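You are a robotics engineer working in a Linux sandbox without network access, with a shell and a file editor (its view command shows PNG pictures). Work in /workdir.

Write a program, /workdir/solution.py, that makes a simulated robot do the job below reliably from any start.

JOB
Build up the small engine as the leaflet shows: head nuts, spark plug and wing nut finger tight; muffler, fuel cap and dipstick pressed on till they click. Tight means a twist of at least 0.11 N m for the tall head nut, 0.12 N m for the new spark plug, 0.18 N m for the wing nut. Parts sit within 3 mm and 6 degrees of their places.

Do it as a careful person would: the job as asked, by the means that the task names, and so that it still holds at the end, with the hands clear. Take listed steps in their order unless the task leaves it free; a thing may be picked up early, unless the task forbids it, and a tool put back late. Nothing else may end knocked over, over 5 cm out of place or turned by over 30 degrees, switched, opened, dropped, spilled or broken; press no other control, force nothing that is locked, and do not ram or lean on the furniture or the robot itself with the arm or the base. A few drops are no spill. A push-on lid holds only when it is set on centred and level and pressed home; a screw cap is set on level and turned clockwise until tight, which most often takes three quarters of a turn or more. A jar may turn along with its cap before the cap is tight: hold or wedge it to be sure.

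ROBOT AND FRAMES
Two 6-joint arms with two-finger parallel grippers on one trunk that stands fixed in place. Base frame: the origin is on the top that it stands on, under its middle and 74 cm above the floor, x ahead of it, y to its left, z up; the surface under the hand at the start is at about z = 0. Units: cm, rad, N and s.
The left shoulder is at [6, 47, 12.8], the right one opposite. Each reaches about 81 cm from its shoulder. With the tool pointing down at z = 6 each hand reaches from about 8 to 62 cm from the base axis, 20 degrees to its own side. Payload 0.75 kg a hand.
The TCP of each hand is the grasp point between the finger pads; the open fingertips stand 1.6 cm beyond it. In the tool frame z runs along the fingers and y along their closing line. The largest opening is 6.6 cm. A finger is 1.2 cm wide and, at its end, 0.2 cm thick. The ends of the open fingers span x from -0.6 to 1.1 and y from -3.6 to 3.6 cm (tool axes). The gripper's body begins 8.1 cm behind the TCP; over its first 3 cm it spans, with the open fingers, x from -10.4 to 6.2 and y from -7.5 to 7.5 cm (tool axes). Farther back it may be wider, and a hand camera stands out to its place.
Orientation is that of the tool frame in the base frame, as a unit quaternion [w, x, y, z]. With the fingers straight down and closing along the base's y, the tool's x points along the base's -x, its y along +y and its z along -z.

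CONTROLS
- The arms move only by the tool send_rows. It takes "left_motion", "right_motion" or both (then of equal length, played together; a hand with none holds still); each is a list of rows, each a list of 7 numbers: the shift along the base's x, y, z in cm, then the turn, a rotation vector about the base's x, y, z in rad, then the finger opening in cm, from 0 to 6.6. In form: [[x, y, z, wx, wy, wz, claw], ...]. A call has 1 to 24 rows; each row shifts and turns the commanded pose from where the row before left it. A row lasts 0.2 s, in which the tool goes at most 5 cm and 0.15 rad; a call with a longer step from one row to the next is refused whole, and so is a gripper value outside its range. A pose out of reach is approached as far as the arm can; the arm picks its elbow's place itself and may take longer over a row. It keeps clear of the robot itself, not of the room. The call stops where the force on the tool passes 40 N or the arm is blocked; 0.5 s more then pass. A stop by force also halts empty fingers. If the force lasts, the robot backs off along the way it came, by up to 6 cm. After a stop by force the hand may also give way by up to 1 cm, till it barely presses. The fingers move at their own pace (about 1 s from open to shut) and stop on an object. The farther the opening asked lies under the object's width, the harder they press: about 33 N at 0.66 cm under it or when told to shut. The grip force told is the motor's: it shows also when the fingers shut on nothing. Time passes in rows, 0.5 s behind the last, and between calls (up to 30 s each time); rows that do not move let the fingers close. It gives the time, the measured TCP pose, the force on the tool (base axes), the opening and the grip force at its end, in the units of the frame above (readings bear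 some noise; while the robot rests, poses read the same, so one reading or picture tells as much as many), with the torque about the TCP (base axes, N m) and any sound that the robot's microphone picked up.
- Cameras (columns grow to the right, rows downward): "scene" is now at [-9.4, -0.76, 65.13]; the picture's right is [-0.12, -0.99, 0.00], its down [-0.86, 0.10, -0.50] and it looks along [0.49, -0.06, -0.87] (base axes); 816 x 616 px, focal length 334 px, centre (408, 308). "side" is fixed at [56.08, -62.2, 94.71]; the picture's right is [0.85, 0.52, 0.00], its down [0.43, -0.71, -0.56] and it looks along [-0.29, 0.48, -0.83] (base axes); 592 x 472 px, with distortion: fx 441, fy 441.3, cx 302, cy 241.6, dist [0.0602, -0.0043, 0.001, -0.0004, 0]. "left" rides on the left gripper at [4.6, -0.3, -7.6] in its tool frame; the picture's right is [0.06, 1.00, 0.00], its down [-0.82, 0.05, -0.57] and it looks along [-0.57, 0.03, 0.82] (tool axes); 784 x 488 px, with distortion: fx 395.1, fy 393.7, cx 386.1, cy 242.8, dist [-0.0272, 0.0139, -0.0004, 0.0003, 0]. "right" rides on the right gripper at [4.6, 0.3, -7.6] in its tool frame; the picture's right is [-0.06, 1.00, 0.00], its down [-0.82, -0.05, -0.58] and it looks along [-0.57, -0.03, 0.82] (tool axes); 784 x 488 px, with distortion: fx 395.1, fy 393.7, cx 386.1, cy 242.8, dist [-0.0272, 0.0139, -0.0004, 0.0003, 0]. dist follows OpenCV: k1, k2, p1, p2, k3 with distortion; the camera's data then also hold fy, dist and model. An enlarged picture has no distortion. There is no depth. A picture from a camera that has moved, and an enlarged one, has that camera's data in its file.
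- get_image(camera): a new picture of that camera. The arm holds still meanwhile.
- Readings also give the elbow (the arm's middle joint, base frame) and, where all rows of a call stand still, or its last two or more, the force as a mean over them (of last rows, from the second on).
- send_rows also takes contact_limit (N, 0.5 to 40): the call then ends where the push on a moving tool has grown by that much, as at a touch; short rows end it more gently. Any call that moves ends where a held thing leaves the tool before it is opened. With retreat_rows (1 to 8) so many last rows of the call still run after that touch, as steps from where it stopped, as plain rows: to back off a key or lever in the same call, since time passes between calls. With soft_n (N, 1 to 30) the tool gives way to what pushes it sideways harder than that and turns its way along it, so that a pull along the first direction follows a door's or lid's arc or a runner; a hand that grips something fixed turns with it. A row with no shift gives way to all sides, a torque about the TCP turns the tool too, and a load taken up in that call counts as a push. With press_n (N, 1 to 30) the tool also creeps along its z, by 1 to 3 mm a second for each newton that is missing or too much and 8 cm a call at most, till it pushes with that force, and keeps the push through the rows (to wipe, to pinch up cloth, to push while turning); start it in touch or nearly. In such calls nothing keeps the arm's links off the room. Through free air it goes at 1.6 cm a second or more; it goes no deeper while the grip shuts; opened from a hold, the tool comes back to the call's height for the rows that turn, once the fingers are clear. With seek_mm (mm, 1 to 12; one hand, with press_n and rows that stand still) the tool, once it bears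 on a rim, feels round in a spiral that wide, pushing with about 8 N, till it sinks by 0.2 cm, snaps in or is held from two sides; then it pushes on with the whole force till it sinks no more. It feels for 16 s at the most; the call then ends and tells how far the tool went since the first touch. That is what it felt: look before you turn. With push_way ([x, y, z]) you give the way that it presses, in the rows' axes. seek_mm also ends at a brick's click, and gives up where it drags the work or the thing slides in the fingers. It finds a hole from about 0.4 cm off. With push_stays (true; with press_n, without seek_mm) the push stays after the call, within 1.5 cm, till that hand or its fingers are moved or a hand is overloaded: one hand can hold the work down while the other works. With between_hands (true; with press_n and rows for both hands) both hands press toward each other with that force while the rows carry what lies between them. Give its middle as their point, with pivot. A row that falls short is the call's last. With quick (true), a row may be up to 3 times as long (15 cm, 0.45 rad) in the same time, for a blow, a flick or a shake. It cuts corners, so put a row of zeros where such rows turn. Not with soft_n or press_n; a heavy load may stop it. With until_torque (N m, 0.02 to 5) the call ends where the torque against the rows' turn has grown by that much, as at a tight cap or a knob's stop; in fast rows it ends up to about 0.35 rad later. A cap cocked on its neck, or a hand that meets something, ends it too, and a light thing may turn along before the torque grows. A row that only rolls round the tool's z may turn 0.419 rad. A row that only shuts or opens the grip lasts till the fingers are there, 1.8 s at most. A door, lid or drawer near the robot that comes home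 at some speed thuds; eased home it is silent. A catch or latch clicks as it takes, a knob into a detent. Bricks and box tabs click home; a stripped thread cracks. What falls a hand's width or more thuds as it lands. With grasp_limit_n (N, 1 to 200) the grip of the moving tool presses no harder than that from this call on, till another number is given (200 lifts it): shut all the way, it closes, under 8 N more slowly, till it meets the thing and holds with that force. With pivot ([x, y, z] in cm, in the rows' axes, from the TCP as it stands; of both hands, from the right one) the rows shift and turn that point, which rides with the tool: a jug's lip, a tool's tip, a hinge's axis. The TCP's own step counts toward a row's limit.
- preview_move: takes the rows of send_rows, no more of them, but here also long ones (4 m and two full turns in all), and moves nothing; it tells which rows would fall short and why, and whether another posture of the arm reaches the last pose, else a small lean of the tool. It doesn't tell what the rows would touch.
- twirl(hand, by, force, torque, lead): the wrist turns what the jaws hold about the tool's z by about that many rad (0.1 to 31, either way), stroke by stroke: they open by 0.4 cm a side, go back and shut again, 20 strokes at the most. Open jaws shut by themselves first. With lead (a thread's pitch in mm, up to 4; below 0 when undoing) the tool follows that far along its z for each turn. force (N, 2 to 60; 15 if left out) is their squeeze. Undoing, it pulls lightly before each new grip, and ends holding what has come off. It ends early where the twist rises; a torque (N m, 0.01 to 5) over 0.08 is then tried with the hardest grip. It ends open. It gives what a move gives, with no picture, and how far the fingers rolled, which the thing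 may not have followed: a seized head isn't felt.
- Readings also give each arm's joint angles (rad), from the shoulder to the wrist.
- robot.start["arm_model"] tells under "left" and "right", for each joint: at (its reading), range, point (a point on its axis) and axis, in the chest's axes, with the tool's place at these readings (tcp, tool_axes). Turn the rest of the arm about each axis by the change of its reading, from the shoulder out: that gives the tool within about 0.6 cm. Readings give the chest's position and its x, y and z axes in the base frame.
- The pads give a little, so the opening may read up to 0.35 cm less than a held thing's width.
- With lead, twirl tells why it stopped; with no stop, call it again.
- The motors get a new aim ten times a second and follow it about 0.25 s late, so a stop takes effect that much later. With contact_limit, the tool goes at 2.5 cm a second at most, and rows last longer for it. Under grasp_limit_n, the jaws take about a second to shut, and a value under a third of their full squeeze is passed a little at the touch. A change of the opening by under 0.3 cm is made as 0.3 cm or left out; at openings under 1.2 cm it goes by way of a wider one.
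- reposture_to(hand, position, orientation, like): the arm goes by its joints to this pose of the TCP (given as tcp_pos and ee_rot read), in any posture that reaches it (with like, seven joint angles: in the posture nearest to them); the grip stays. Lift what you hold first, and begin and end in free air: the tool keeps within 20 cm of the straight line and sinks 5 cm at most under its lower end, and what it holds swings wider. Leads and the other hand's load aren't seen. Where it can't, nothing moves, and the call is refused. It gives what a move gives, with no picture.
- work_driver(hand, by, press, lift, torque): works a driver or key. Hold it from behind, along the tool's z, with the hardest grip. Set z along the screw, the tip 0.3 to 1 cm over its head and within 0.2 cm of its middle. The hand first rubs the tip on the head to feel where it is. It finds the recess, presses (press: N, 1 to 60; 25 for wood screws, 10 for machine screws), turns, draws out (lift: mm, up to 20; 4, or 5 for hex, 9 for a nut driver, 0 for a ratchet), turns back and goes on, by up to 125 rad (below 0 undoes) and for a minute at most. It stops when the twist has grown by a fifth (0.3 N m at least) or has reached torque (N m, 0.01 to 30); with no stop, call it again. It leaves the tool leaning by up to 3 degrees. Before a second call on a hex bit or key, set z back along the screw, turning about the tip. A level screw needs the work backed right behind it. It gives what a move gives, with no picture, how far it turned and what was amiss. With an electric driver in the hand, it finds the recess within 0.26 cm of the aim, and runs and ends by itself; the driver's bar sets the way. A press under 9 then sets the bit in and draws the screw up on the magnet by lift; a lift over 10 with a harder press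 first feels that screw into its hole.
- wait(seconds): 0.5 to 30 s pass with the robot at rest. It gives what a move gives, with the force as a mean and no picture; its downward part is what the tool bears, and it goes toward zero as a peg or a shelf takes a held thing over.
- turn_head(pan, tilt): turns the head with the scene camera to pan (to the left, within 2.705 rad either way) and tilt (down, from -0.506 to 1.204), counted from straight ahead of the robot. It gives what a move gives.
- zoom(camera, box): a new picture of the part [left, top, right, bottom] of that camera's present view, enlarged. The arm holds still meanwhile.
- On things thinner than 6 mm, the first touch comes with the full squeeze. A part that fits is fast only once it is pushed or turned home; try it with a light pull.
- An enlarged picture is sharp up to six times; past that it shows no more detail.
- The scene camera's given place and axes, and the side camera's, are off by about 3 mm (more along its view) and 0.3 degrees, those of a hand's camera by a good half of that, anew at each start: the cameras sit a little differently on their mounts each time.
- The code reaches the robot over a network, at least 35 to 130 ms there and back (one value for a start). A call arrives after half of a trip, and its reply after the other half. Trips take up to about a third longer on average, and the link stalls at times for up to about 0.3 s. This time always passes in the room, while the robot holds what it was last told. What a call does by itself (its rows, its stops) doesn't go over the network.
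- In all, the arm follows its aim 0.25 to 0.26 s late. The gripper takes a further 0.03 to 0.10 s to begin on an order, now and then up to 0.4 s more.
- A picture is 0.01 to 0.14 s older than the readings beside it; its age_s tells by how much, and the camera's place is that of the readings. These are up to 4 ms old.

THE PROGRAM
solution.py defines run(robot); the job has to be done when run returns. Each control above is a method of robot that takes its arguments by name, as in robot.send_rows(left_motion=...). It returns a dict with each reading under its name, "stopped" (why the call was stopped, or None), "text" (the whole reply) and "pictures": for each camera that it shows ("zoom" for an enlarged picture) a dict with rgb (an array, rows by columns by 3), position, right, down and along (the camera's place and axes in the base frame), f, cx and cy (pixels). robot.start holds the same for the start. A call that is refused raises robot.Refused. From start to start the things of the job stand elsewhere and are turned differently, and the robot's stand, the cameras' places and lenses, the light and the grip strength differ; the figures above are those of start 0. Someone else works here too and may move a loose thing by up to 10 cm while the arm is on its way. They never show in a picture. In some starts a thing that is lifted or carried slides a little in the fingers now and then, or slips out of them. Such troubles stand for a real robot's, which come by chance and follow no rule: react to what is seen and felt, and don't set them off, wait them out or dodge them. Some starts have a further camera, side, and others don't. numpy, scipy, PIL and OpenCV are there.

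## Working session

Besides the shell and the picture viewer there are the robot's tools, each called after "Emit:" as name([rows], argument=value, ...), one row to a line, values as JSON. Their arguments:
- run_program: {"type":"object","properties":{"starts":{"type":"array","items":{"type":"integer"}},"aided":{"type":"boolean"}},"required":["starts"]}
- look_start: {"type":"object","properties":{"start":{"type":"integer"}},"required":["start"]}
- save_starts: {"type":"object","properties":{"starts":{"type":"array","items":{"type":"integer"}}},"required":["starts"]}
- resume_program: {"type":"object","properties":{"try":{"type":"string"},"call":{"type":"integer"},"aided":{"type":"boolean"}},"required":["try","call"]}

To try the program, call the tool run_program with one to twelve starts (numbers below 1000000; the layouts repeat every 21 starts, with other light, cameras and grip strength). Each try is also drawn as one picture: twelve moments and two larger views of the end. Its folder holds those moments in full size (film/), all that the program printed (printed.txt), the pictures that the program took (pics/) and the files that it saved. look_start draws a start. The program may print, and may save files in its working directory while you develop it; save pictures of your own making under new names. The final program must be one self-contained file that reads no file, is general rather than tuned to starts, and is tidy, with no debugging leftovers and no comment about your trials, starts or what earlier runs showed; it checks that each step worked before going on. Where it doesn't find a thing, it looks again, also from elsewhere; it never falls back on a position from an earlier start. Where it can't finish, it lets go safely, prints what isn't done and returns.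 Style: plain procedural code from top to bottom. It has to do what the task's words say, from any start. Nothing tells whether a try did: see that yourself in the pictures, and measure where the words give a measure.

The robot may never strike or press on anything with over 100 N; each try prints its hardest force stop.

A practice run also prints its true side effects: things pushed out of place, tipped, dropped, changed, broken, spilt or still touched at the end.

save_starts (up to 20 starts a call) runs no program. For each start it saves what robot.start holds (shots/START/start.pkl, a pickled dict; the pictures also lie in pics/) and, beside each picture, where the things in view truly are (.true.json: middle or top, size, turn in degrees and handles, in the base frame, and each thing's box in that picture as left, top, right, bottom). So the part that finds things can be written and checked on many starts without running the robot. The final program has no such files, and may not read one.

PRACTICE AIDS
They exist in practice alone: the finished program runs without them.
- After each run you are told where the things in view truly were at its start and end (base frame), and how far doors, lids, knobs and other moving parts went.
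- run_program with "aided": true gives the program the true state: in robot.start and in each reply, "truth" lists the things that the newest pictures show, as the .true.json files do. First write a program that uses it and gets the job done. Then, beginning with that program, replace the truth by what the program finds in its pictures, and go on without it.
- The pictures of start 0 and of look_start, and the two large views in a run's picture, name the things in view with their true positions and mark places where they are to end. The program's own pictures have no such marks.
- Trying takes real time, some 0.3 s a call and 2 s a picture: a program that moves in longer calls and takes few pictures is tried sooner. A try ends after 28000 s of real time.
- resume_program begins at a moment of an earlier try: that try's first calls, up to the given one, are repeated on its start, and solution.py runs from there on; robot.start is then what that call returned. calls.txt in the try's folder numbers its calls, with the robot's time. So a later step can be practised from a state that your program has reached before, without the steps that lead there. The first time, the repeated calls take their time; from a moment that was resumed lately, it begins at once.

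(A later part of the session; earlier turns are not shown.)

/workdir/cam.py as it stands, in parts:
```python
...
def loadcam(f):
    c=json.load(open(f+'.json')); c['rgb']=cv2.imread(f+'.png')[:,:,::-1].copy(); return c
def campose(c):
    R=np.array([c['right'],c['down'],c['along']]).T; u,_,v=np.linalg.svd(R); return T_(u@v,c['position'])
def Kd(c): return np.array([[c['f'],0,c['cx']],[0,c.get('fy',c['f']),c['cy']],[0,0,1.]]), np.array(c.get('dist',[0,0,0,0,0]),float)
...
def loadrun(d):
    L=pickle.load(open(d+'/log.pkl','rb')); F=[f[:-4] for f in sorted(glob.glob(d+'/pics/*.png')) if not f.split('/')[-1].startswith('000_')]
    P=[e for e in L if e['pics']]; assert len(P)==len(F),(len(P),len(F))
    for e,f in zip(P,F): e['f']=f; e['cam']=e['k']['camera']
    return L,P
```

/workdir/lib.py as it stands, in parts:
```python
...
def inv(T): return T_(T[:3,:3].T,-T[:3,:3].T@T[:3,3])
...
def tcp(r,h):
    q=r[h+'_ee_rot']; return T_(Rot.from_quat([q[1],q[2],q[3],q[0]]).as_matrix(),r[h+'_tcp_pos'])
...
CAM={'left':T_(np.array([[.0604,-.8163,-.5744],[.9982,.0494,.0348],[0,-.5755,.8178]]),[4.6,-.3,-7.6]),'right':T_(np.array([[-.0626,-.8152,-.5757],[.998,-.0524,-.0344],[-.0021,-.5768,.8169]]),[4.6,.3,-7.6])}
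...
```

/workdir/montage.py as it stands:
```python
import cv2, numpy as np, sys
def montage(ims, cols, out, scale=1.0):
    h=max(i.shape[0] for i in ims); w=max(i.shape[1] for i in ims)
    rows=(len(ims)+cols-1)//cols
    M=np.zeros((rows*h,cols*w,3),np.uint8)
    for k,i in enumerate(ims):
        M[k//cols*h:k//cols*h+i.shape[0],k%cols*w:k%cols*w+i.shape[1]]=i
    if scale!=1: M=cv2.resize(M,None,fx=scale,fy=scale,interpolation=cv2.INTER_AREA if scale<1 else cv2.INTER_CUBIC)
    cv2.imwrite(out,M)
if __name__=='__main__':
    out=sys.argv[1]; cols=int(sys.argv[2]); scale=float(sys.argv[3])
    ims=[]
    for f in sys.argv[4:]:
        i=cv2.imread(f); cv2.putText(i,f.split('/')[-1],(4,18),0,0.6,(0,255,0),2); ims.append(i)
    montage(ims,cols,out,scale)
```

View /workdir/v/a.png

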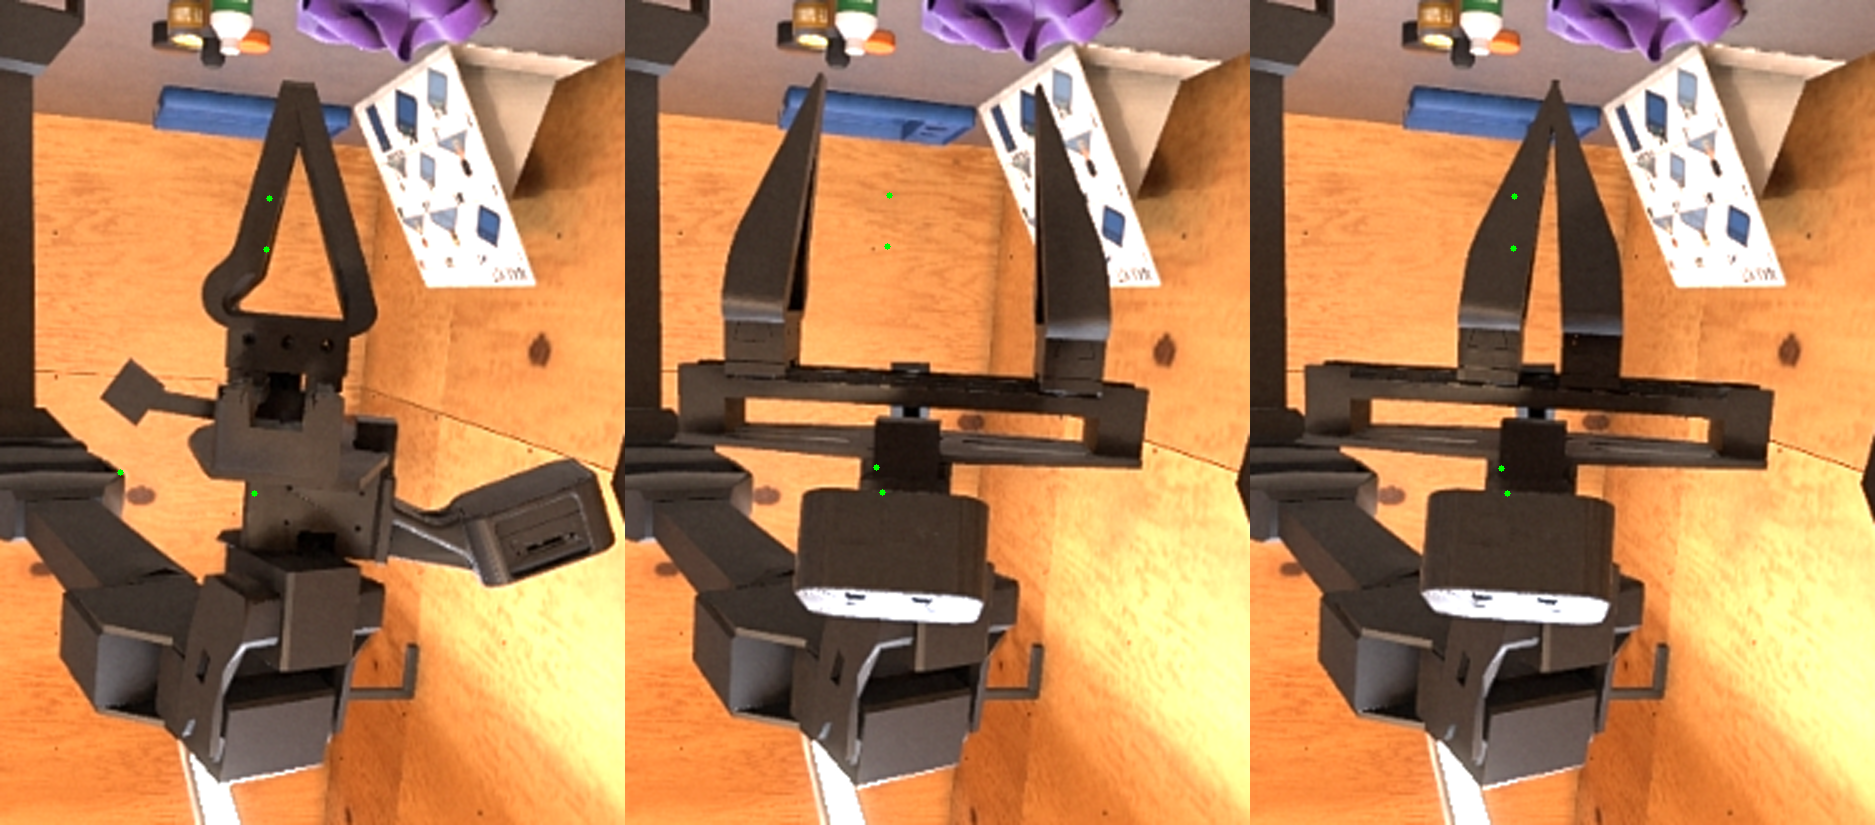

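View /workdir/v/b.png

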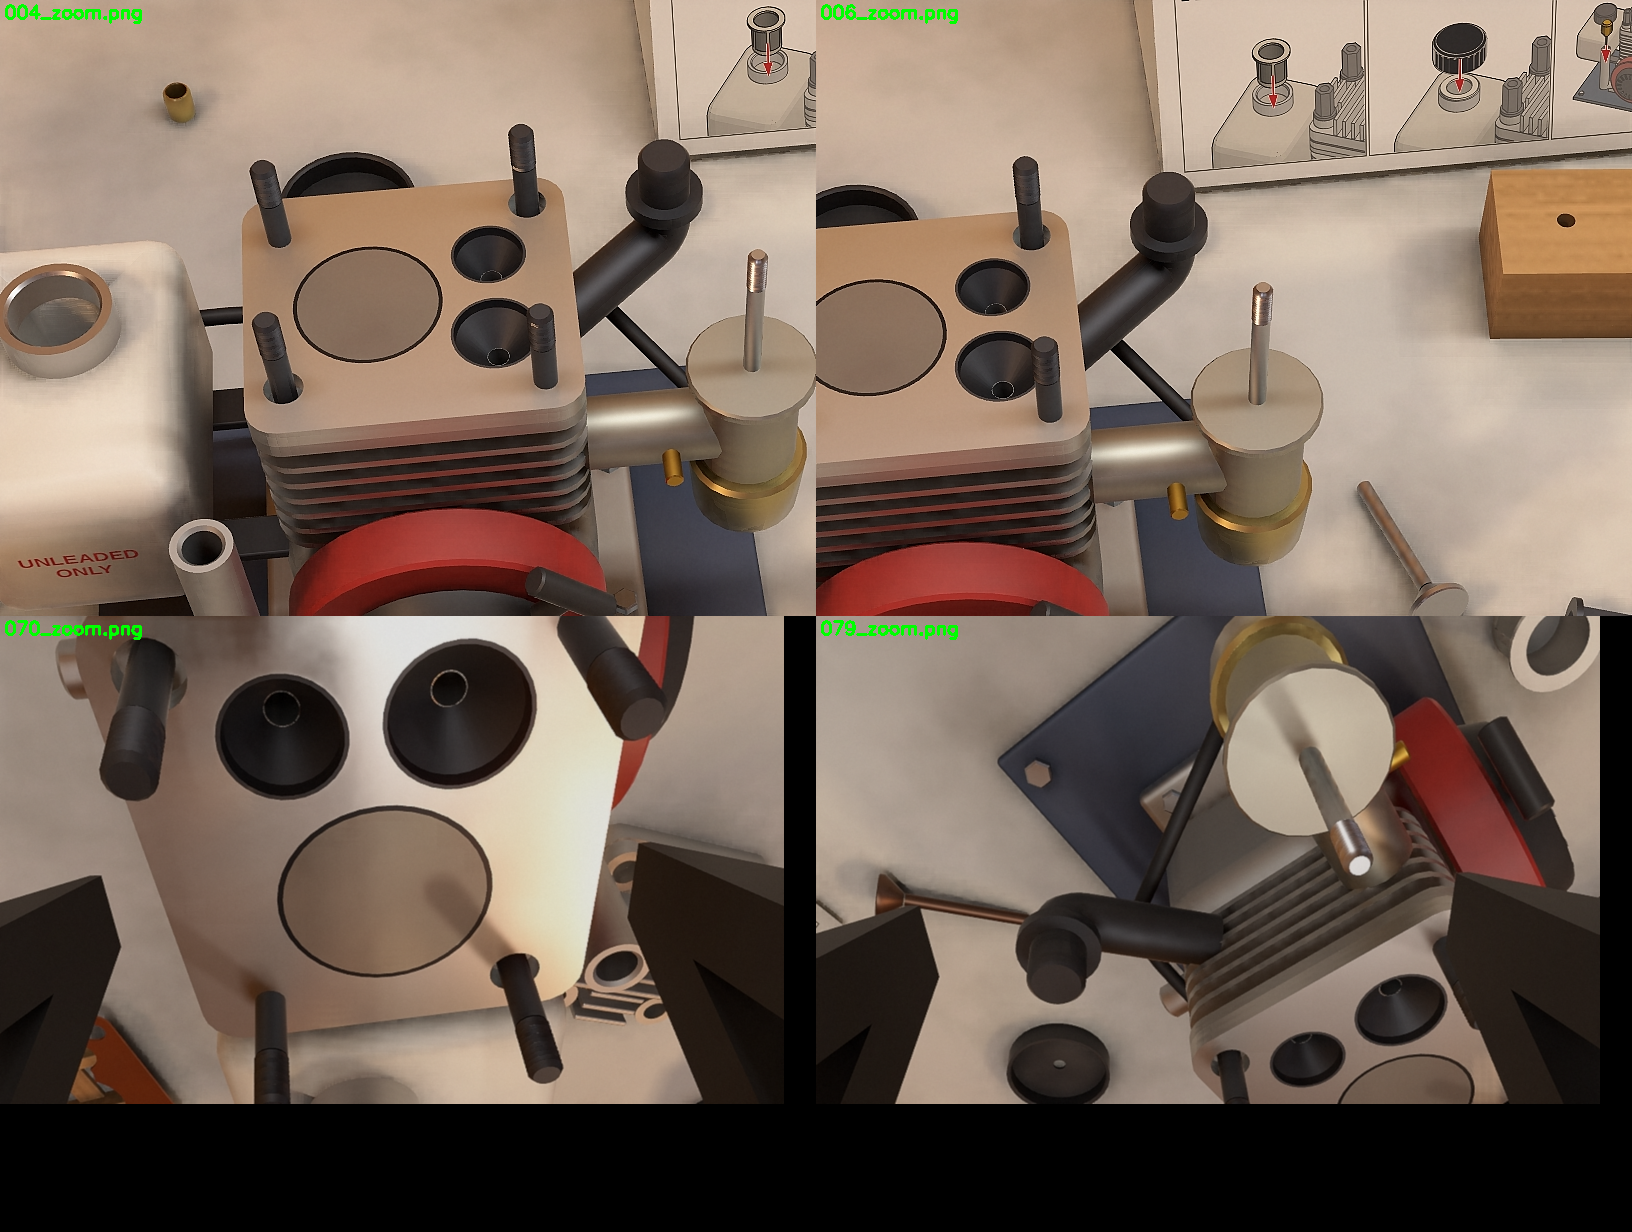

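```bash
mkdir -p /workdir/src; cd /workdir; cat > src/a_base.py <<'E'
"""Builds up the small engine as its leaflet shows.

Every thing is described by a few simple solids. Their edges are fitted to the pictures, which tells
where the engine and the parts are, where the hands truly stand and how a part sits in the fingers.
The same solids serve to choose grasps and paths that touch nothing else. Units: cm, rad, N.
"""
from functools import lru_cache
from itertools import product
from types import SimpleNamespace

import cv2
import numpy as np
from scipy.ndimage import map_coordinates
from scipy.spatial import ConvexHull
from scipy.spatial.transform import Rotation

DEG = np.pi / 180
UP = np.array([0.0, 0.0, 1.0])
norm = np.linalg.norm


# ---------------------------------------------------------------- poses

def turn(vector):
    return cv2.Rodrigues(np.asarray(vector, float))[0]


def turn_vector(rotation):
    return Rotation.from_matrix(rotation).as_rotvec()


def about_x(angle):
    return turn([angle, 0, 0])


def about_y(angle):
    return turn([0, angle, 0])


def about_z(angle):
    return turn([0, 0, angle])


def pose(place=(0, 0, 0), rotation=np.eye(3)):
    result = np.eye(4)
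    result[:3, :3], result[:3, 3] = rotation, place
    return result


def inverse(frame):
    return pose(-frame[:3, :3].T @ frame[:3, 3], frame[:3, :3].T)


def place(frame, points):
    return np.asarray(points, float) @ frame[:3, :3].T + frame[:3, 3]


def shifted(frame, shift):
    return pose(frame[:3, 3] + shift, frame[:3, :3])


def turned(frame, vector, pivot):
    rotation = turn(vector)
    return pose(pivot + rotation @ (frame[:3, 3] - pivot), rotation @ frame[:3, :3])


def difference(start, end):
    """The shift and the turn that lead from one pose to another."""
    return np.r_[end[:3, 3] - start[:3, 3], turn_vector(end[:3, :3] @ start[:3, :3].T)]


def unit(vectors):
    return vectors / np.maximum(norm(vectors, axis=-1, keepdims=True), 1e-9)


def wrapped(angle, period=2 * np.pi):
    return (angle + period / 2) % period - period / 2


def heading(vector):
    return np.arctan2(vector[1], vector[0])


def tilt(frame):
    return np.arccos(np.clip(frame[2, 2], -1, 1))


def along(direction, origin=(0, 0, 0)):
    """A frame whose z points along the direction."""
    direction = unit(np.asarray(direction, float))
    return pose(origin, about_z(heading(direction)) @ about_y(np.arccos(direction[2])))


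E
cat > src/c_solids.py <<'E'
# ---------------------------------------------------------------- solids

def lathe(outline, at=(0, 0, 0), axis=UP, hollow=False, edges=True):
    """A turned solid; its outline of (radius, height) runs from the foot outward, up and back."""
    return SimpleNamespace(outline=np.array(outline, float), span=None, frame=along(axis, at),
                           hollow=hollow, edges=edges)


def rod(radius, low, high, at=(0, 0, 0), **more):
    return lathe([(0, low), (radius, low), (radius, high), (0, high)], at, **more)


def pipe(radius, start, end, **more):
    way = np.subtract(end, start)
    return rod(radius, 0, norm(way), start, axis=way, **more)


def prism(outline, low, high, frame=np.eye(4), hollow=False, edges=True):
    return SimpleNamespace(outline=np.array(outline, float), span=(low, high), frame=frame,
                           hollow=hollow, edges=edges)


def polygon(radius, corners, centre=(0, 0), phase=0.0):
    angles = phase + np.arange(corners) * 2 * np.pi / corners
    return np.c_[np.cos(angles), np.sin(angles)] * radius + centre


def oblong(x0, x1, y0, y1, radius=0.0):
    corners = [(x1 - radius, y1 - radius), (x0 + radius, y1 - radius),
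               (x0 + radius, y0 + radius), (x1 - radius, y0 + radius)]
    arc = np.linspace(0, np.pi / 2, 6 if radius else 1)
    return np.array([(x + radius * np.cos(k * np.pi / 2 + a), y + radius * np.sin(k * np.pi / 2 + a))
                     for k, (x, y) in enumerate(corners) for a in arc])


def outline_distance(outline, u, v, skip_axis):
    """Signed distance of plane points from a closed outline."""
    nearest, inside = np.full(u.shape, 1e6, np.float32), np.zeros(u.shape, bool)
    for (u0, v0), (u1, v1) in zip(outline.tolist(), np.roll(outline, -1, 0).tolist()):
        du, dv = u1 - u0, v1 - v0
        if dv:
            inside ^= ((v0 > v) != (v1 > v)) & (u < u0 + (v - v0) * du / dv)
        if not (skip_axis and u0 == u1 == 0):
            share = np.clip(((u - u0) * du + (v - v0) * dv) / (du * du + dv * dv + 1e-12), 0, 1)
            nearest = np.minimum(nearest, (u - u0 - share * du) ** 2 + (v - v0 - share * dv) ** 2)
    return np.where(inside, -1, 1) * np.sqrt(nearest)


def solid_distance(solid, points):
    x, y, z = np.moveaxis(place(inverse(solid.frame), points).astype(np.float32), -1, 0)
    if solid.span is None:
        return outline_distance(solid.outline, np.hypot(x, y), z, True)
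    side = outline_distance(solid.outline, x, y, False)
    end = np.maximum(solid.span[0] - z, z - solid.span[1])
    return np.minimum(np.maximum(side, end), 0) + np.hypot(np.maximum(side, 0), np.maximum(end, 0))


def solid_box(solid):
    low, high = solid.outline.min(0), solid.outline.max(0)
    spans = [(-high[0], high[0])] * 2 + [(low[1], high[1])] if solid.span is None else \
        [*zip(low, high), solid.span]
    corners = place(solid.frame, list(product(*spans)))
    return corners.min(0), corners.max(0)


def spread(length, pitch, least=1, most=40):
    count = int(np.clip(round(length / pitch), least, most))
    return (np.arange(count) + 0.5) / count


def solid_edges(solid, pitch):
    """Samples of a solid's creases (point, tangent) and of the lines that may become its contour."""
    creases, flanks = [np.zeros((0, 6))], [np.zeros((0, 16))]
    frame, outline = solid.frame, solid.outline
    ways = np.roll(outline, -1, 0) - outline
    for corner, way, before in zip(outline, ways, np.roll(ways, 1, 0)):
        sharp = unit(way) @ unit(before) < np.cos(25 * DEG)
        lines = []
        if solid.span is not None:
            lines = [(np.r_[corner, z], np.r_[way, 0]) for z in solid.span]
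            lines += [(np.r_[corner, solid.span[0]], UP * np.ptp(solid.span))] * bool(sharp)
        else:
            if sharp and corner[0] > 0:
                angles = 2 * np.pi * spread(2 * np.pi * corner[0], pitch, 12, 48)
                ring = np.c_[np.cos(angles), np.sin(angles), 0 * angles]
                creases.append(np.c_[place(frame, ring * corner[0] + UP * corner[1]),
                                     np.cross(UP, ring) @ frame[:3, :3].T])
            if abs(way[1]) > 0.05 and corner[0] + way[0] / 2 > 0:
                flanks += [np.r_[frame[:3, 3], frame[:3, :3].T.ravel(), corner + share * way,
                                 way[0] / way[1], side][None]
                           for share in spread(norm(way), pitch) for side in (-1, 1)]
        for start, line in lines:
            points = start + spread(norm(line), pitch)[:, None] * line
            creases.append(np.c_[place(frame, points), np.tile(frame[:3, :3] @ unit(line), (len(points), 1))])
    return np.vstack(creases), np.vstack(flanks)


def contour(flanks, eye):
    """Where the turned flanks are grazed by the view from the eye."""
    origin, axes = flanks[:, :3], flanks[:, 3:12].reshape(-1, 3, 3)
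    radius, height, slope, side = flanks[:, 12:].T
    x, y, z = np.einsum('nij,nj->in', axes, eye - origin)
    cosine = (radius + slope * (z - height)) / np.maximum(np.hypot(x, y), 1e-6)
    angle = np.arctan2(y, x) + side * np.arccos(np.clip(cosine, -1, 1))
    outward = axes[:, 0] * np.cos(angle)[:, None] + axes[:, 1] * np.sin(angle)[:, None]
    points = origin + outward * radius[:, None] + axes[:, 2] * height[:, None]
    return np.c_[points, unit(outward * slope[:, None] + axes[:, 2])], np.abs(cosine) < 0.98


def build(solids, pitch, step, margin):
    """A shape: a grid of signed distances from the solids, and the samples of their edges."""
    boxes = [solid_box(solid) for solid in solids]
    low = np.min([box[0] for box in boxes], 0) - margin
    high = np.max([box[1] for box in boxes], 0) + margin
    grid = np.full(np.ceil((high - low) / step).astype(int) + 1, margin, np.float32)
    for solid, box in zip(solids, boxes):
        first = np.floor((box[0] - margin - low) / step + 1e-6).astype(int)
        last = np.minimum(np.ceil((box[1] + margin - low) / step).astype(int) + 1, grid.shape)
        for x in range(first[0], last[0], 16):
            block = np.s_[x:min(x + 16, last[0]), first[1]:last[1], first[2]:last[2]]
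            distance = solid_distance(solid, np.moveaxis(np.mgrid[block], 0, -1) * step + low)
            grid[block] = np.maximum(grid[block], -distance) if solid.hollow else \
                np.minimum(grid[block], distance)
    samples = [solid_edges(solid, pitch) for solid in solids if solid.edges] or [(np.zeros((0, 6)), np.zeros((0, 16)))]
    return SimpleNamespace(grid=grid, low=low, high=high, step=step, margin=margin, solids=solids,
                           middle=(low + high) / 2, size=norm(high - low - 2 * margin) / 2,
                           creases=np.vstack([s[0] for s in samples]), flanks=np.vstack([s[1] for s in samples]))


def distance_to(shape, points):
    """Signed distance of points (in the shape's frame) from it, at most the shape's margin."""
    cells = (points.reshape(-1, 3) - shape.low) / shape.step
    result = np.full(len(cells), shape.margin, np.float32)
    near = ((cells >= 0) & (cells <= np.array(shape.grid.shape) - 1)).all(1)
    result[near] = map_coordinates(shape.grid, cells[near].T, order=1)
    return result.reshape(points.shape[:-1])


E
cat > src/e_vision.py <<'E'
# ---------------------------------------------------------------- fitting shapes to pictures

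RAY_STEPS = np.cumsum(np.linspace(0.07, 0.45, 56))


def make_view(picture, frame=None):
    """A picture with its camera; hulls and things list what may stand in the way."""
    if frame is None:
        axes = np.array([picture['right'], picture['down'], picture['along']]).T
        frame = pose(picture['position'], Rotation.from_matrix(axes).as_matrix())
    return SimpleNamespace(rgb=picture['rgb'], frame=frame, levels={}, hulls=[], things=[],
                           focal=np.array([picture['f'], picture.get('fy', picture['f'])]),
                           centre=np.array([picture['cx'], picture['cy']]) - 0.5,
                           dist=np.array(picture.get('dist', np.zeros(5)), float),
                           size=np.array(picture['rgb'].shape[1::-1]))


def project(view, points):
    local = place(inverse(view.frame), points)
    depth = np.maximum(local[..., 2], 1e-3)
    x, y = local[..., 0] / depth, local[..., 1] / depth
    k1, k2, p1, p2, _ = view.dist
    r2 = np.minimum(x * x + y * y, 4.0)
    bend = 1 + k1 * r2 + k2 * r2 * r2
    return np.stack([x * bend + 2 * p1 * x * y + p2 * (r2 + 2 * x * x),
                     y * bend + p1 * (r2 + 2 * y * y) + 2 * p2 * x * y], -1) * view.focal + view.centre


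def in_picture(view, pixels, border=4):
    return ((pixels > border) & (pixels < view.size - 1 - border)).all(-1)


def pixels_per_cm(view, point):
    return view.focal[0] / max(place(inverse(view.frame), point)[2], 1.0)


def level_image(view, level):
    """The logarithm of the picture, halved in size so many times."""
    if level not in view.levels:
        view.levels[level] = cv2.pyrDown(level_image(view, level - 1)) if level else \
            cv2.GaussianBlur(np.log(view.rgb.astype(np.float32) + 16), (0, 0), 0.7)
    return view.levels[level]


def sample(image, pixels):
    flat = pixels.reshape(len(pixels), -1, 2).astype(np.float32)
    values = cv2.remap(image, flat, None, cv2.INTER_LINEAR, borderMode=cv2.BORDER_REPLICATE)
    return values.reshape(pixels.shape[:-1] + image.shape[2:])


def hidden_by_shape(shape, frame, points, eye):
    points, eye = place(inverse(frame), points), place(inverse(frame), eye)
    ways = unit(eye - points)
    ahead = np.einsum('ij,ij->i', shape.middle - points, ways)
    near = (norm(points + ways * np.maximum(ahead, 0)[:, None] - shape.middle, axis=1) < shape.size)
    start = np.maximum(ahead[near] - shape.size, 0)[:, None]
    steps = RAY_STEPS[RAY_STEPS < 2 * shape.size]
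    rays = points[near, None] + ways[near, None] * (start + steps)[..., None]
    near[near] = distance_to(shape, rays).min(1) < -0.2 * shape.step
    return near


def hidden_by_hull(planes, points, eye):
    height, rate = points @ planes[:, :3].T + planes[:, 3], (eye - points) @ planes[:, :3].T
    cut = -height / np.where(np.abs(rate) < 1e-9, 1e-9, rate)
    return np.where(rate < 0, cut, 0).max(1).clip(0) < np.where(rate >= 0, cut, 1).min(1).clip(max=1)


def unhidden(view, points, border=4):
    """Which of the points the view shows."""
    eye = view.frame[:3, 3]
    seen = in_picture(view, project(view, points), border)
    for planes in view.hulls:
        seen[seen] = ~hidden_by_hull(planes, points[seen], eye)
    for shape, frame in view.things:
        seen[seen] = ~hidden_by_shape(shape, frame, points[seen], eye)
    return seen


def own_edges(shape, frame, eye, most):
    """Edge samples, in the shape's frame, that the shape itself doesn't hide."""
    eye = place(inverse(frame), eye)
    grazed, real = contour(shape.flanks, eye)
    edges = np.vstack([shape.creases, grazed[real]])
    edges = edges[np.abs(distance_to(shape, edges[:, :3])) < 0.6 * shape.step]
    edges = edges[norm(np.cross(edges[:, 3:], unit(eye - edges[:, :3])), axis=1) > 0.25]
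    edges = edges[np.linspace(0, len(edges) - 1, min(len(edges), most)).astype(int)]
    return edges[~hidden_by_shape(shape, np.eye(4), edges[:, :3], eye)]


def visible_edges(shape, frame, view, most=2500):
    edges = own_edges(shape, frame, view.frame[:3, 3], most)
    return edges[unhidden(view, place(frame, edges[:, :3]))]


def edge_pixels(view, frame, edges):
    """Where edge samples fall in the picture, and their normals there."""
    pixels = project(view, place(frame, edges[:, :3]))
    tangents = unit(project(view, place(frame, edges[:, :3] + 0.01 * edges[:, 3:])) - pixels)
    return pixels, tangents[:, ::-1] * [-1, 1]


def seek_edges(view, pixels, normals, reach):
    """The offset along each normal to the likeliest edge within reach, and how sure that edge is."""
    level = int(np.clip(np.log2(reach / 4), 0, 3))
    pitch = max(reach / 6, 0.5)
    count = int(np.ceil(reach / pitch)) + 2
    offsets = np.arange(-count, count + 1) * pitch
    line = (pixels[:, None] + normals[:, None] * offsets[:, None]) / 2 ** level
    aside = 1.2 * (normals[:, ::-1] * [-1, 1])[:, None]
    image = level_image(view, level)
    before, middle, after = (sample(image, line + k * aside) for k in (-1, 0, 1))
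    profile = before + middle + after
    slope = norm(profile[:, 2:] - profile[:, :-2], axis=-1) / (6 * pitch / 2 ** level)
    askew = norm(after - before, axis=-1)[:, 2:-2] / 2.4
    left, peak, right = slope[:, :-2], slope[:, 1:-1], slope[:, 2:]
    sure = (peak > left) * (peak >= right) * peak ** 2 / (peak ** 2 + 6 * askew ** 2 + 0.035 ** 2)
    merit = sure * peak ** 0.3 * np.exp(-(offsets[2:-2] / reach) ** 2)
    best = np.arange(len(pixels)), merit.argmax(1)
    fine = (left - right)[best] / np.minimum(2 * (left - 2 * peak + right)[best], -1e-9)
    return offsets[2:-2][best[1]] + pitch * fine.clip(-0.5, 0.5), sure[best]


def freedom(pivot, shifts, turns, axes=np.eye(3)):
    """How uncertain a pose is: the spreads along and about three axes through a pivot."""
    twists = np.zeros((6, 6))
    twists[:3, :3], twists[3:, 3:] = axes * shifts, axes * turns
    return SimpleNamespace(pivot=np.array(pivot, float), twists=twists)


def moved(frame, free, amounts):
    twist = free.twists @ amounts
    return shifted(turned(frame, twist[3:], free.pivot), twist[:3])


def edge_rates(view, points, normals, free):
    """How many pixels each point moves along its normal for each of the freedoms."""
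    base = project(view, points)
    gradient = np.stack([((project(view, points + 1e-3 * axis) - base) * normals).sum(1) * 1e3
                         for axis in np.eye(3)], 1)
    return np.c_[gradient, np.cross(points - free.pivot, gradient)] @ free.twists


def fit(shape, start, views, free, reaches, amounts=None, most=2500):
    """Fits a shape's pose to the edges in some views; each reach (cm) gives a finer round."""
    amounts = np.zeros(6) if amounts is None else np.array(amounts, float)
    information, score, count = np.eye(6), 0.0, 0
    for stage, reach in enumerate(reaches):
        frame = moved(start, free, amounts)
        if stage in (0, len(reaches) // 2):
            samples = [(view, visible_edges(shape, frame, view, most)) for view in views]
        rows = []
        for view, edges in samples:
            if len(edges) >= 8:
                points = place(frame, edges[:, :3])
                scale = pixels_per_cm(view, np.median(points, 0))
                span = max(reach * scale, 1.6)
                pixels, normals = edge_pixels(view, frame, edges)
                offsets, sure = seek_edges(view, pixels, normals, span)
                noise = np.hypot(0.3, 0.008 * scale) * np.sqrt(1 + len(edges) / 60) + 0.1 * span
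                rows.append(np.c_[edge_rates(view, points, normals, free), offsets, sure,
                                  np.tile([span, noise, np.hypot(0.8, 0.025 * scale)], (len(edges), 1))])
        if not rows:
            break
        rows = np.vstack(rows)
        rates, (offsets, sure, span, noise, tolerance) = rows[:, :6], rows[:, 6:].T
        change = np.zeros(6)
        for width in (0.7, 0.5, 0.35, 0.3):
            weights = sure / (1 + ((offsets - rates @ change) / (width * span)) ** 2) ** 2 / noise ** 2
            information = np.eye(6) + (rates.T * weights) @ rates
            change = np.linalg.solve(information, (rates.T * weights) @ offsets - amounts)
        amounts += change
        score = np.mean(sure * np.exp(-0.5 * ((offsets - rates @ change) / tolerance) ** 2))
        count = len(rows)
    return SimpleNamespace(frame=moved(start, free, amounts), amounts=amounts, score=score, count=count,
                           free=free, information=information)


def direction_image(view, level):
    """The doubled angle of the edges in the picture, as complex numbers of length one at most."""
    if ('direction', level) not in view.levels:
        image = level_image(view, level)
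        gradient = (cv2.Sobel(image, -1, 1, 0) + 1j * cv2.Sobel(image, -1, 0, 1)) / 8
        doubled = (gradient ** 2).sum(-1) / ((np.abs(gradient) ** 2).sum(-1) + 0.05 ** 2)
        view.levels['direction', level] = cv2.GaussianBlur(
            np.dstack([doubled.real, doubled.imag]), (0, 0), 0.8).view(np.complex64)[..., 0]
    return view.levels['direction', level]


def slide_scores(view, pixels, normals, level, reach):
    """How well edge samples match the picture for each shift up to reach (pixels of that level)."""
    image = direction_image(view, level)
    cells = np.round(pixels / 2 ** level).astype(int)
    low, high = cells.min(0) - reach, cells.max(0) + reach + 1
    patch = cv2.warpAffine(image[..., None].view(np.float32), np.c_[np.eye(2), -low], tuple(high - low),
                           flags=cv2.INTER_NEAREST)
    stencil = np.zeros((*(high - low - 2 * reach)[::-1], 2), np.float32)
    doubled = (normals @ [1, 1j]) ** 2
    np.add.at(stencil, tuple((cells - low - reach).T[::-1]), np.c_[doubled.real, doubled.imag])
    return cv2.matchTemplate(patch, stencil, cv2.TM_CCORR) / len(pixels)


def best_shifts(scores, level, count):
    """The highest peaks of slide_scores, as (score, shift in pixels)."""
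    rows, columns = np.nonzero(scores == cv2.dilate(scores, np.ones((3, 3))))
    order = np.argsort(-scores[rows, columns])[:count]
    return [(scores[rows[k], columns[k]], (np.array([columns[k], rows[k]]) - len(scores) // 2) * 2 ** level)
            for k in order]


def amounts_for_shift(view, point, free, shift):
    """The least unlikely change of pose that moves a point by a shift in the picture."""
    rates = edge_rates(view, np.array([point, point]), np.eye(2), free)
    return rates.T @ np.linalg.solve(rates @ rates.T + np.eye(2), shift)


def search(shape, start, views, free, reach, tries=3, most=2500):
    """Fits a shape that may be up to reach (cm) off in the first view."""
    view = views[0]
    edges = visible_edges(shape, start, view, min(most, 1200))
    if len(edges) < 8:
        return fit(shape, start, views, free, [0.1], most=most)
    middle = place(start, np.median(edges[:, :3], 0))
    scale = pixels_per_cm(view, middle)
    grain = np.clip(shape.size / 30, 0.04, 0.16)
    level = int(np.clip(round(np.log2(grain * scale)), 0, 3))
    scores = slide_scores(view, *edge_pixels(view, start, edges), level, int(reach * scale / 2 ** level) + 1)
    peaks = best_shifts(scores, level, tries)
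    fits = [fit(shape, start, views, free, grain * np.array([4, 3, 2, 1.4, 1, 0.7, 0.5]).clip(0.04 / grain),
                amounts_for_shift(view, middle, free, shift), most)
            for score, shift in peaks if score >= 0.65 * peaks[0][0] or score == peaks[0][0]]
    return max(fits, key=lambda result: result.score - 0.002 * result.amounts @ result.amounts)


E
cat > dev.py <<'E'
import glob, pickle, json, time, sys
def load_src(g, upto='z'):
    for f in sorted(glob.glob('/workdir/src/*.py')):
        if f.split('/')[-1][0]<=upto: exec(compile(open(f).read(),f,'exec'),g)
load_src(globals())
np.set_printoptions(precision=3,suppress=True,linewidth=170)
from montage import montage
from cam import loadcam, loadrun
def draw(view,items,scale=1,crop=None,gain=1.0,label=None):
    """items: (shape,frame[,colour]); crop: (point, half size cm)"""
    im=cv2.convertScaleAbs(view.rgb[:,:,::-1],alpha=gain); o=np.zeros(2)
    if crop is not None:
        c=project(view,np.array(crop[0],float)); r=crop[1]*pixels_per_cm(view,np.array(crop[0],float)); scale=crop[2]/(2*r); o=c-r
        im=cv2.warpAffine(im,np.c_[np.eye(2)*scale,-o*scale],(crop[2],crop[2]),flags=cv2.INTER_CUBIC)
    else: im=cv2.warpAffine(im,np.c_[np.eye(2)*scale,[0,0]],tuple((view.size*scale).astype(int)),flags=cv2.INTER_CUBIC)
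    for it in items:
        e=visible_edges(it[0],it[1],view)
        for u in (project(view,place(it[1],e[:,:3]))-o)*scale: cv2.circle(im,(int(u[0]*16),int(u[1]*16)),14,it[2] if len(it)>2 else (0,255,0),-1,cv2.LINE_AA,4)
    if label: cv2.putText(im,label,(4,18),0,0.55,(255,255,0),2)
    return im
E
python3 montage.py v/b.png 2 1 runs/005_start0/pics/{005,007,008,010}_zoom.png; cat runs/005_start0/pics/004_zoom.json; python3 -c "
import pickle
L=pickle.load(open('runs/005_start0/log.pkl','rb')); print(L[2]['k'],L[13]['k'],L[13]['pics'])"
```

```text
{"position": [-9.4, -0.77, 65.13], "right": [-0.1159, -0.9933, 0.0], "down": [-0.8622, 0.1006, -0.4965], "along": [0.4932, -0.0576, -0.868], "f": 1999.7, "cx": 683.1, "cy": 657.9, "age_s": 0.039}{'camera': 'scene', 'box': [294, 198, 430, 301]} {'camera': 'left', 'box': [186, 23, 578, 267]} {'zoom': {'position': array([24.42, 10.63, 34.72]), 'right': array([ 0.6711,  0.7411, -0.0206]), 'down': array([ 0.5447, -0.4742,  0.6918]), 'along': array([ 0.5028, -0.4755, -0.7219]), 'f': 780.0, 'cx': 400.4, 'cy': 440.0, 'age_s': 0.048}}
```

View /workdir/v/b.png

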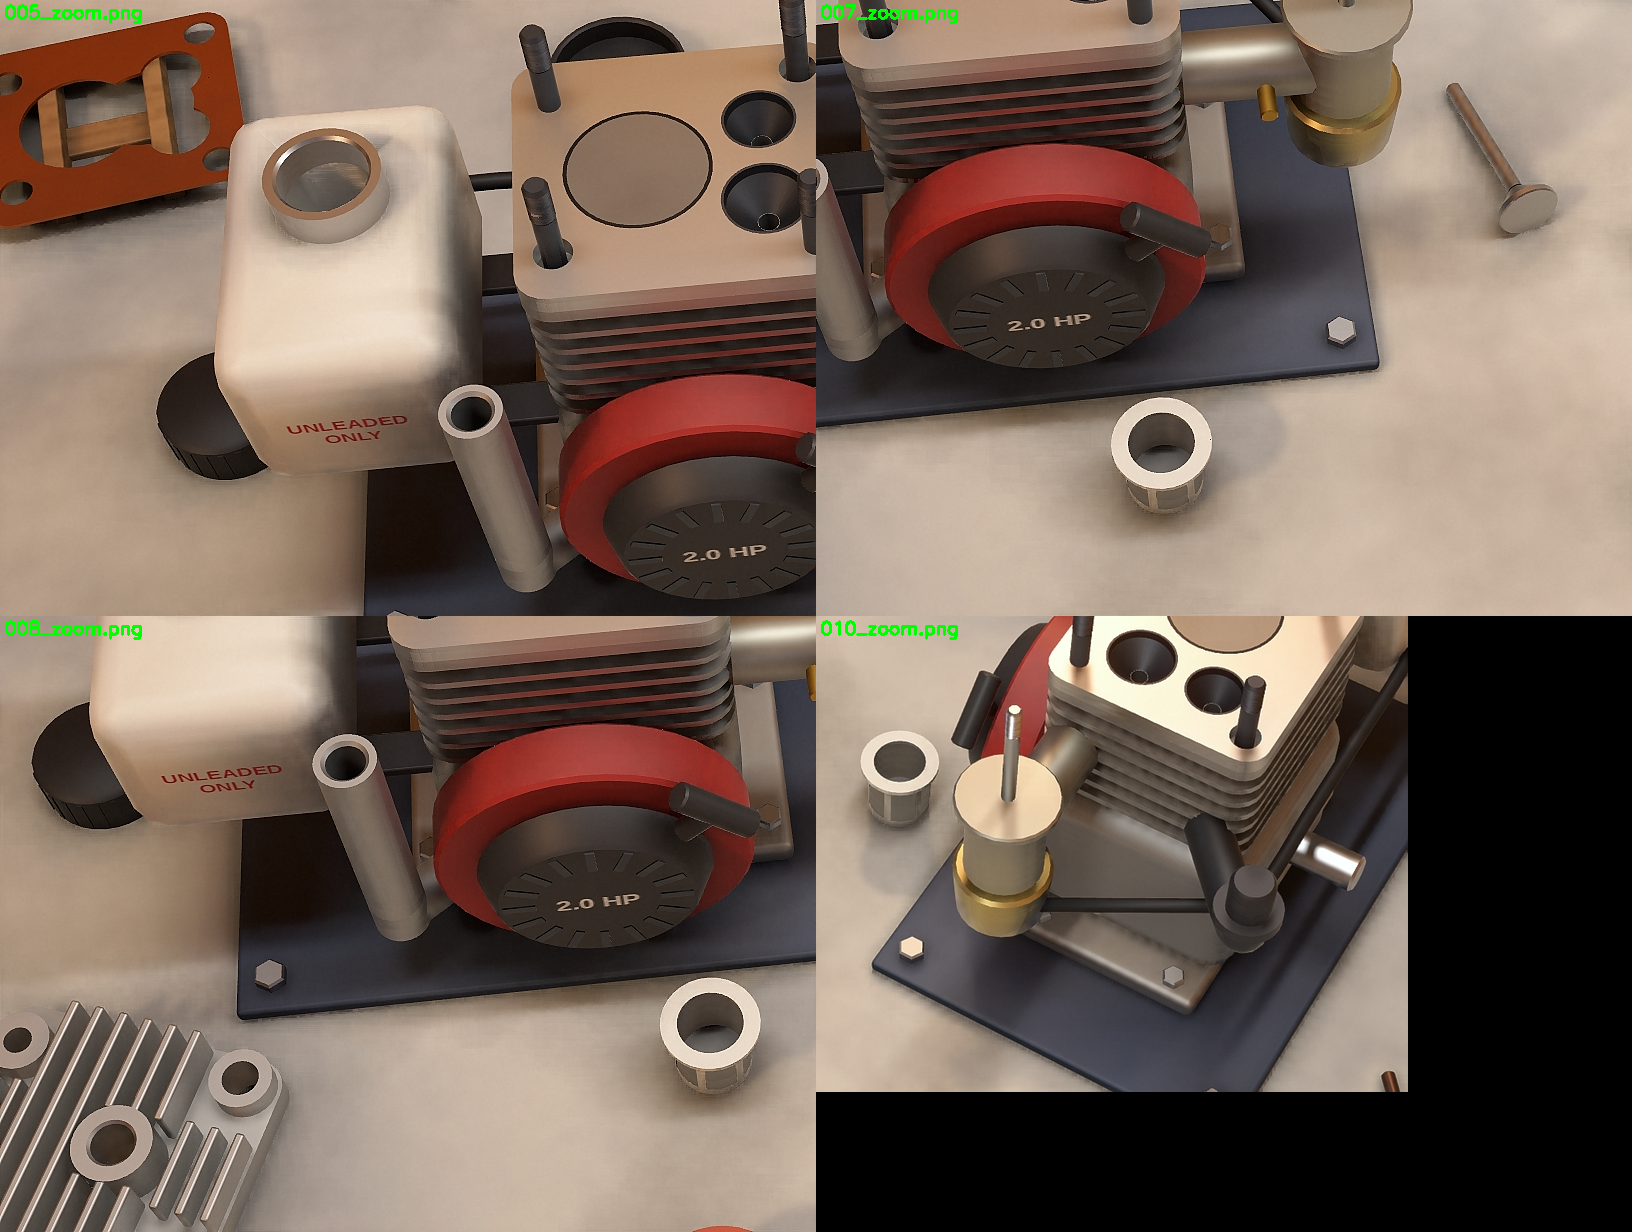

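```bash
cd /workdir; cat > src/d_robot_shape.py <<'E'
# ---------------------------------------------------------------- the hand's shape (tool frame)

TIP = 1.6
FINGER_SECTIONS = [  # z, x from, x to, inner y, outer y, when shut
    (1.65, -0.55, 0.55, 0.0, 0.2), (-0.2, -1.0, 1.0, 0.05, 0.95), (-3.7, -2.0, 1.95, 0.4, 2.35),
    (-4.6, -2.3, 2.75, 0.45, 2.5), (-5.8, -2.6, 2.75, 0.45, 2.55), (-8.2, -2.0, 2.0, 0.45, 2.55)]
HAND_BLOCKS = [  # rail, motor, camera, bracket
    list(product((-2.0, 2.0), (-7.5, 7.5), (-8.0, -11.2))),
    list(product((-3.6, 2.9), (-2.4, 2.4), (-9.2, -21.0))),
    [(x, y, z) for x, z in ((5.0, -7.2), (6.2, -8.7), (4.8, -9.7), (2.0, -9.3), (2.0, -8.4)) for y in (-1.3, 1.3)],
    [(x, y, z) for x, z in ((-9.6, -9.9), (-10.6, -12.6), (-6.6, -14.2), (-3.4, -13.4), (-3.4, -11.4))
     for y in (-2.8, 2.8)]]


def hand_pieces(opening):
    """The corners of the convex pieces that the hand is made of."""
    rings = [[(x, y + opening / 2, z) for x in (x0, x1) for y in (y0, y1)] for z, x0, x1, y0, y1 in FINGER_SECTIONS]
    finger = [np.vstack(rings[:3]), np.vstack(rings[2:])]
    return [piece * [1, side, 1] for piece in finger for side in (-1, 1)] + [np.array(b) for b in HAND_BLOCKS]


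def hull_planes(corners, margin):
    return np.unique(ConvexHull(corners).equations.round(6), axis=0) - [0, 0, 0, margin]


E
cat > pfit.py <<'E'
from dev import *
from lib import tcp, CAM
def all_edges(solids,pitch,eye):
    S=[solid_edges(s,pitch) for s in solids if s.edges]; cr=np.vstack([s[0] for s in S]); fl=np.vstack([s[1] for s in S])
    return cr,fl
def edges_at(crfl,eye):
    g,real=contour(crfl[1],eye); return np.vstack([crfl[0],g]),np.r_[np.ones(len(crfl[0]),bool),real]
def refine(maker,P,names,obs,pitch,step,reaches,sig=0.3,verbose=True):
    """obs: list of dict(views=[...], frame=T0, free=freedom, a=amounts)"""
    P=dict(P); P0=dict(P)
    for reach in reaches:
        sh=build(maker(P),pitch,step,0.4); base=(sh.creases,sh.flanks); D=[]
        for n in names:
            for e in (1e-5,-1e-5):
                Q=dict(P); Q[n]+=e; d=all_edges(maker(Q),pitch,None)
                if len(d[0])==len(base[0]) and len(d[1])==len(base[1]): break
            D.append((d,e))
        m=len(names); N=m+6*len(obs); rows=[];
        for k,o in enumerate(obs):
            T=moved(o['frame'],o['free'],o['a']); o['n']=0; sc_=[]
            for v in o['views']:
                eye=place(inverse(T),v.frame[:3,3]); E,real=edges_at(base,eye)
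                idx=np.nonzero(real&(np.abs(distance_to(sh,E[:,:3]))<0.6*step)&(norm(np.cross(E[:,3:],unit(eye-E[:,:3])),axis=1)>0.25))[0]
                idx=idx[unhidden(v,place(T,E[idx,:3]))]; idx=idx[~hidden_by_shape(sh,np.eye(4),E[idx,:3],eye)]
                if len(idx)<8: continue
                pts=place(T,E[idx,:3]); s=pixels_per_cm(v,np.median(pts,0)); span=max(reach*s,1.6)
                px,nr=edge_pixels(v,T,E[idx]); off,sure=seek_edges(v,px,nr,span)
                J=np.zeros((len(idx),N)); J[:,m+6*k:m+6*k+6]=edge_rates(v,pts,nr,o['free'])
                for j,(d,e) in enumerate(D): J[:,j]=((project(v,place(T,edges_at(d,eye)[0][idx,:3]))-px)*nr).sum(1)/e
                rows.append(np.c_[J,off,sure,np.full(len(idx),span),np.full(len(idx),np.hypot(.3,.008*s)*2)]); o['n']+=len(idx)
                sc_.append(np.mean(sure*np.exp(-.5*(off/np.hypot(.8,.025*s))**2)))
            o['score']=np.round(sc_,2)
        R=np.vstack(rows); J=R[:,:N]; off,sure,span,noise=R[:,N:].T; x=np.zeros(N)
        cur=np.r_[[P[n]-P0[n] for n in names],np.concatenate([o['a'] for o in obs])]; pr=np.r_[np.full(m,1/sig**2),np.ones(N-m)]
        for w in (.7,.5,.35,.3):
            W=sure/(1+((off-J@x)/(w*span))**2)**2/noise**2; H=np.diag(pr)+(J.T*W)@J; x=np.linalg.solve(H,(J.T*W)@off-pr*cur)
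        for j,n in enumerate(names): P[n]+=x[j]
        for k,o in enumerate(obs): o['a']=o['a']+x[m+6*k:m+6*k+6]
    sd=np.sqrt(np.diag(np.linalg.inv(H)))
    if verbose: print(', '.join(f'{n}={P[n]:.3f}'+(f'(±{sd[j]:.2f})' if sd[j]>.02 else '') for j,n in enumerate(names)))
    return P
def hand_view(e):
    h=e['cam']; v=make_view(loadcam(e['f']))
    if h in('left','right'):
        T=tcp(e['r'],h); v.hulls=[hull_planes(place(T,p),0.15) for p in hand_pieces(e['r'][h+'_gripper_width'])[:4]]
    return v
E
cat > eng.py <<'E'
from pfit import *
P=dict(deck=15.9,dx=4.7,dy=5.2,dr=1.2,sl=3.0,sr=3.6,sy=4.0,sh=3.2,srad=.4,sch=.12,by=1.4,br=2.3,br2=2.2,ix=-1.6,vy=-2.55,ex=1.65,ir=1.35,er=1.15,cb=.65,
 nx=1.1,ny=11.2,nz=15.6,nr=1.7,nri=1.35,tx=-6.85,ty=7.0,tz=13.4,tr=1.0,tri=.6,cx=-2.85,cy=-10.5,cz=14.75,cr=2.1,csz=20.0,csr=.3,cbr=1.5,bowlr=2.0,bowlz=10.5,
 mx=6.7,my=-8.7,mz=14.3,mr=.8,mcz=12.7,mcr=1.3,px0=-8.5,px1=8.5,py0=-11.5,py1=11.5,pz=.6,bx=7.2,bY=10.2,bz=.95,brad=.6,fz=6.5,fr=5.7,fx0=-6.8,fx1=-4.7,fy=0.,sx=-8.5,srr=4.0,
 kz=14.3,kx0=-4.9,kx1=4.9,ky0=7.7,ky1=14.7)
def maker(p):
    globals().update(p); S=[]
    S+=[prism(oblong(-dx,dx,-dy,dy,dr),deck-.6,deck),prism(oblong(-4.6,4.6,-5.1,5.1,1.2),9,deck-.5,edges=False),prism(oblong(-4.7,4.7,-6,6,1),0.6,9.5,edges=False)]
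    S+=[prism(oblong(px0,px1,py0,py1),0,pz)]+[prism(polygon(brad,6,(a*bx,b*bY)),pz-.1,bz) for a in(-1,1) for b in(-1,1)]
    S+=[lathe([(0,deck-.15),(br,deck-.15),(br,deck+1),(0,deck+1)],(0,by,0),hollow=True,edges=False),lathe([(0,deck-1),(br2,deck-1),(br2,deck),(0,deck)],(0,by,0)),lathe([(br,deck-1),(br+.3,deck-1),(br+.3,deck),(br,deck)][::1][:2]+[(br+.3,deck-.3),(br,deck)],(0,by,0))]
    for x,r in((ix,ir),(ex,er)): S+=[lathe([(0,deck-6),(.33,deck-6),(.33,deck-1.2),(r,deck-.2),(r,deck),(r,deck+1),(0,deck+1)],(x,vy,0),hollow=True,edges=False),ring(r,deck,(x,vy,0))]
    for x,y in((-sl,sy),(sr,-sy)): S+=[rod(cb,deck-.7,deck+1,(x,y,0),hollow=True,edges=False),ring(cb,deck,(x,y,0))]
    for x,y in((-sl,sy),(sl,sy),(-sr,-sy),(sr,-sy)): S+=[lathe([(0,deck-1),(srad,deck-1),(srad,deck+sh-sch),(srad-sch,deck+sh),(0,deck+sh)],(x,y,0))]
    S+=[prism(oblong(kx0,kx1,ky0,ky1,1),7.5,kz,edges=False),lathe([(nri,kz-.5),(nr,kz-.5),(nr,nz),(nri,nz)],(nx,ny,0))]
    S+=[lathe([(tri,4),(tr,4),(tr,tz),(tri,tz)],(tx,ty,0))]
    S+=[lathe([(0,8.5),(bowlr-.3,8.5),(bowlr,bowlz),(cbr,bowlz+.3),(cbr,cz-.2),(cr,cz-.2),(cr,cz),(csr,cz),(csr,csz-.1),(csr-.1,csz),(0,csz)],(cx,cy,0))]
    S+=[lathe([(0,mcz-.3),(mcr,mcz-.3),(mcr,mcz),(mr,mcz),(mr,mz-.1),(mr-.1,mz),(0,mz)],(mx,my,0))]
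    S+=[pipe(.85,(mx,my,mcz-.2),(mx,my,11),edges=False),pipe(.85,(mx,my,11),(2.5,-4.5,11.5),edges=False),pipe(1.2,(cx,cy,12.5),(cx,-4,12.5),edges=False)]
    S+=[pipe(fr,(fx0,fy,fz),(fx1,fy,fz)),pipe(srr,(sx,fy,fz),(fx0,fy,fz),edges=False)]
    return S
def ring(r,z,at): return lathe([(r,z-.1),(r+.02,z-.1),(r,z)],at)
if __name__=='__main__':
    L,Pc=loadrun('runs/005_start0'); E0=pose((32.22,2.7,0),about_z(-.01)); t=time.time()
    sh_=build(maker(P),.3,.15,.6); print(time.time()-t,len(sh_.creases),len(sh_.flanks))
    V=[hand_view(e) for e in Pc]
    montage([draw(V[k],[(sh_,E0)]) for k in (0,1,2,3,4,6)],3,'v/a.png',.8)
E
python3 eng.py
```

```text
0.2257063388824463 2041 410
```

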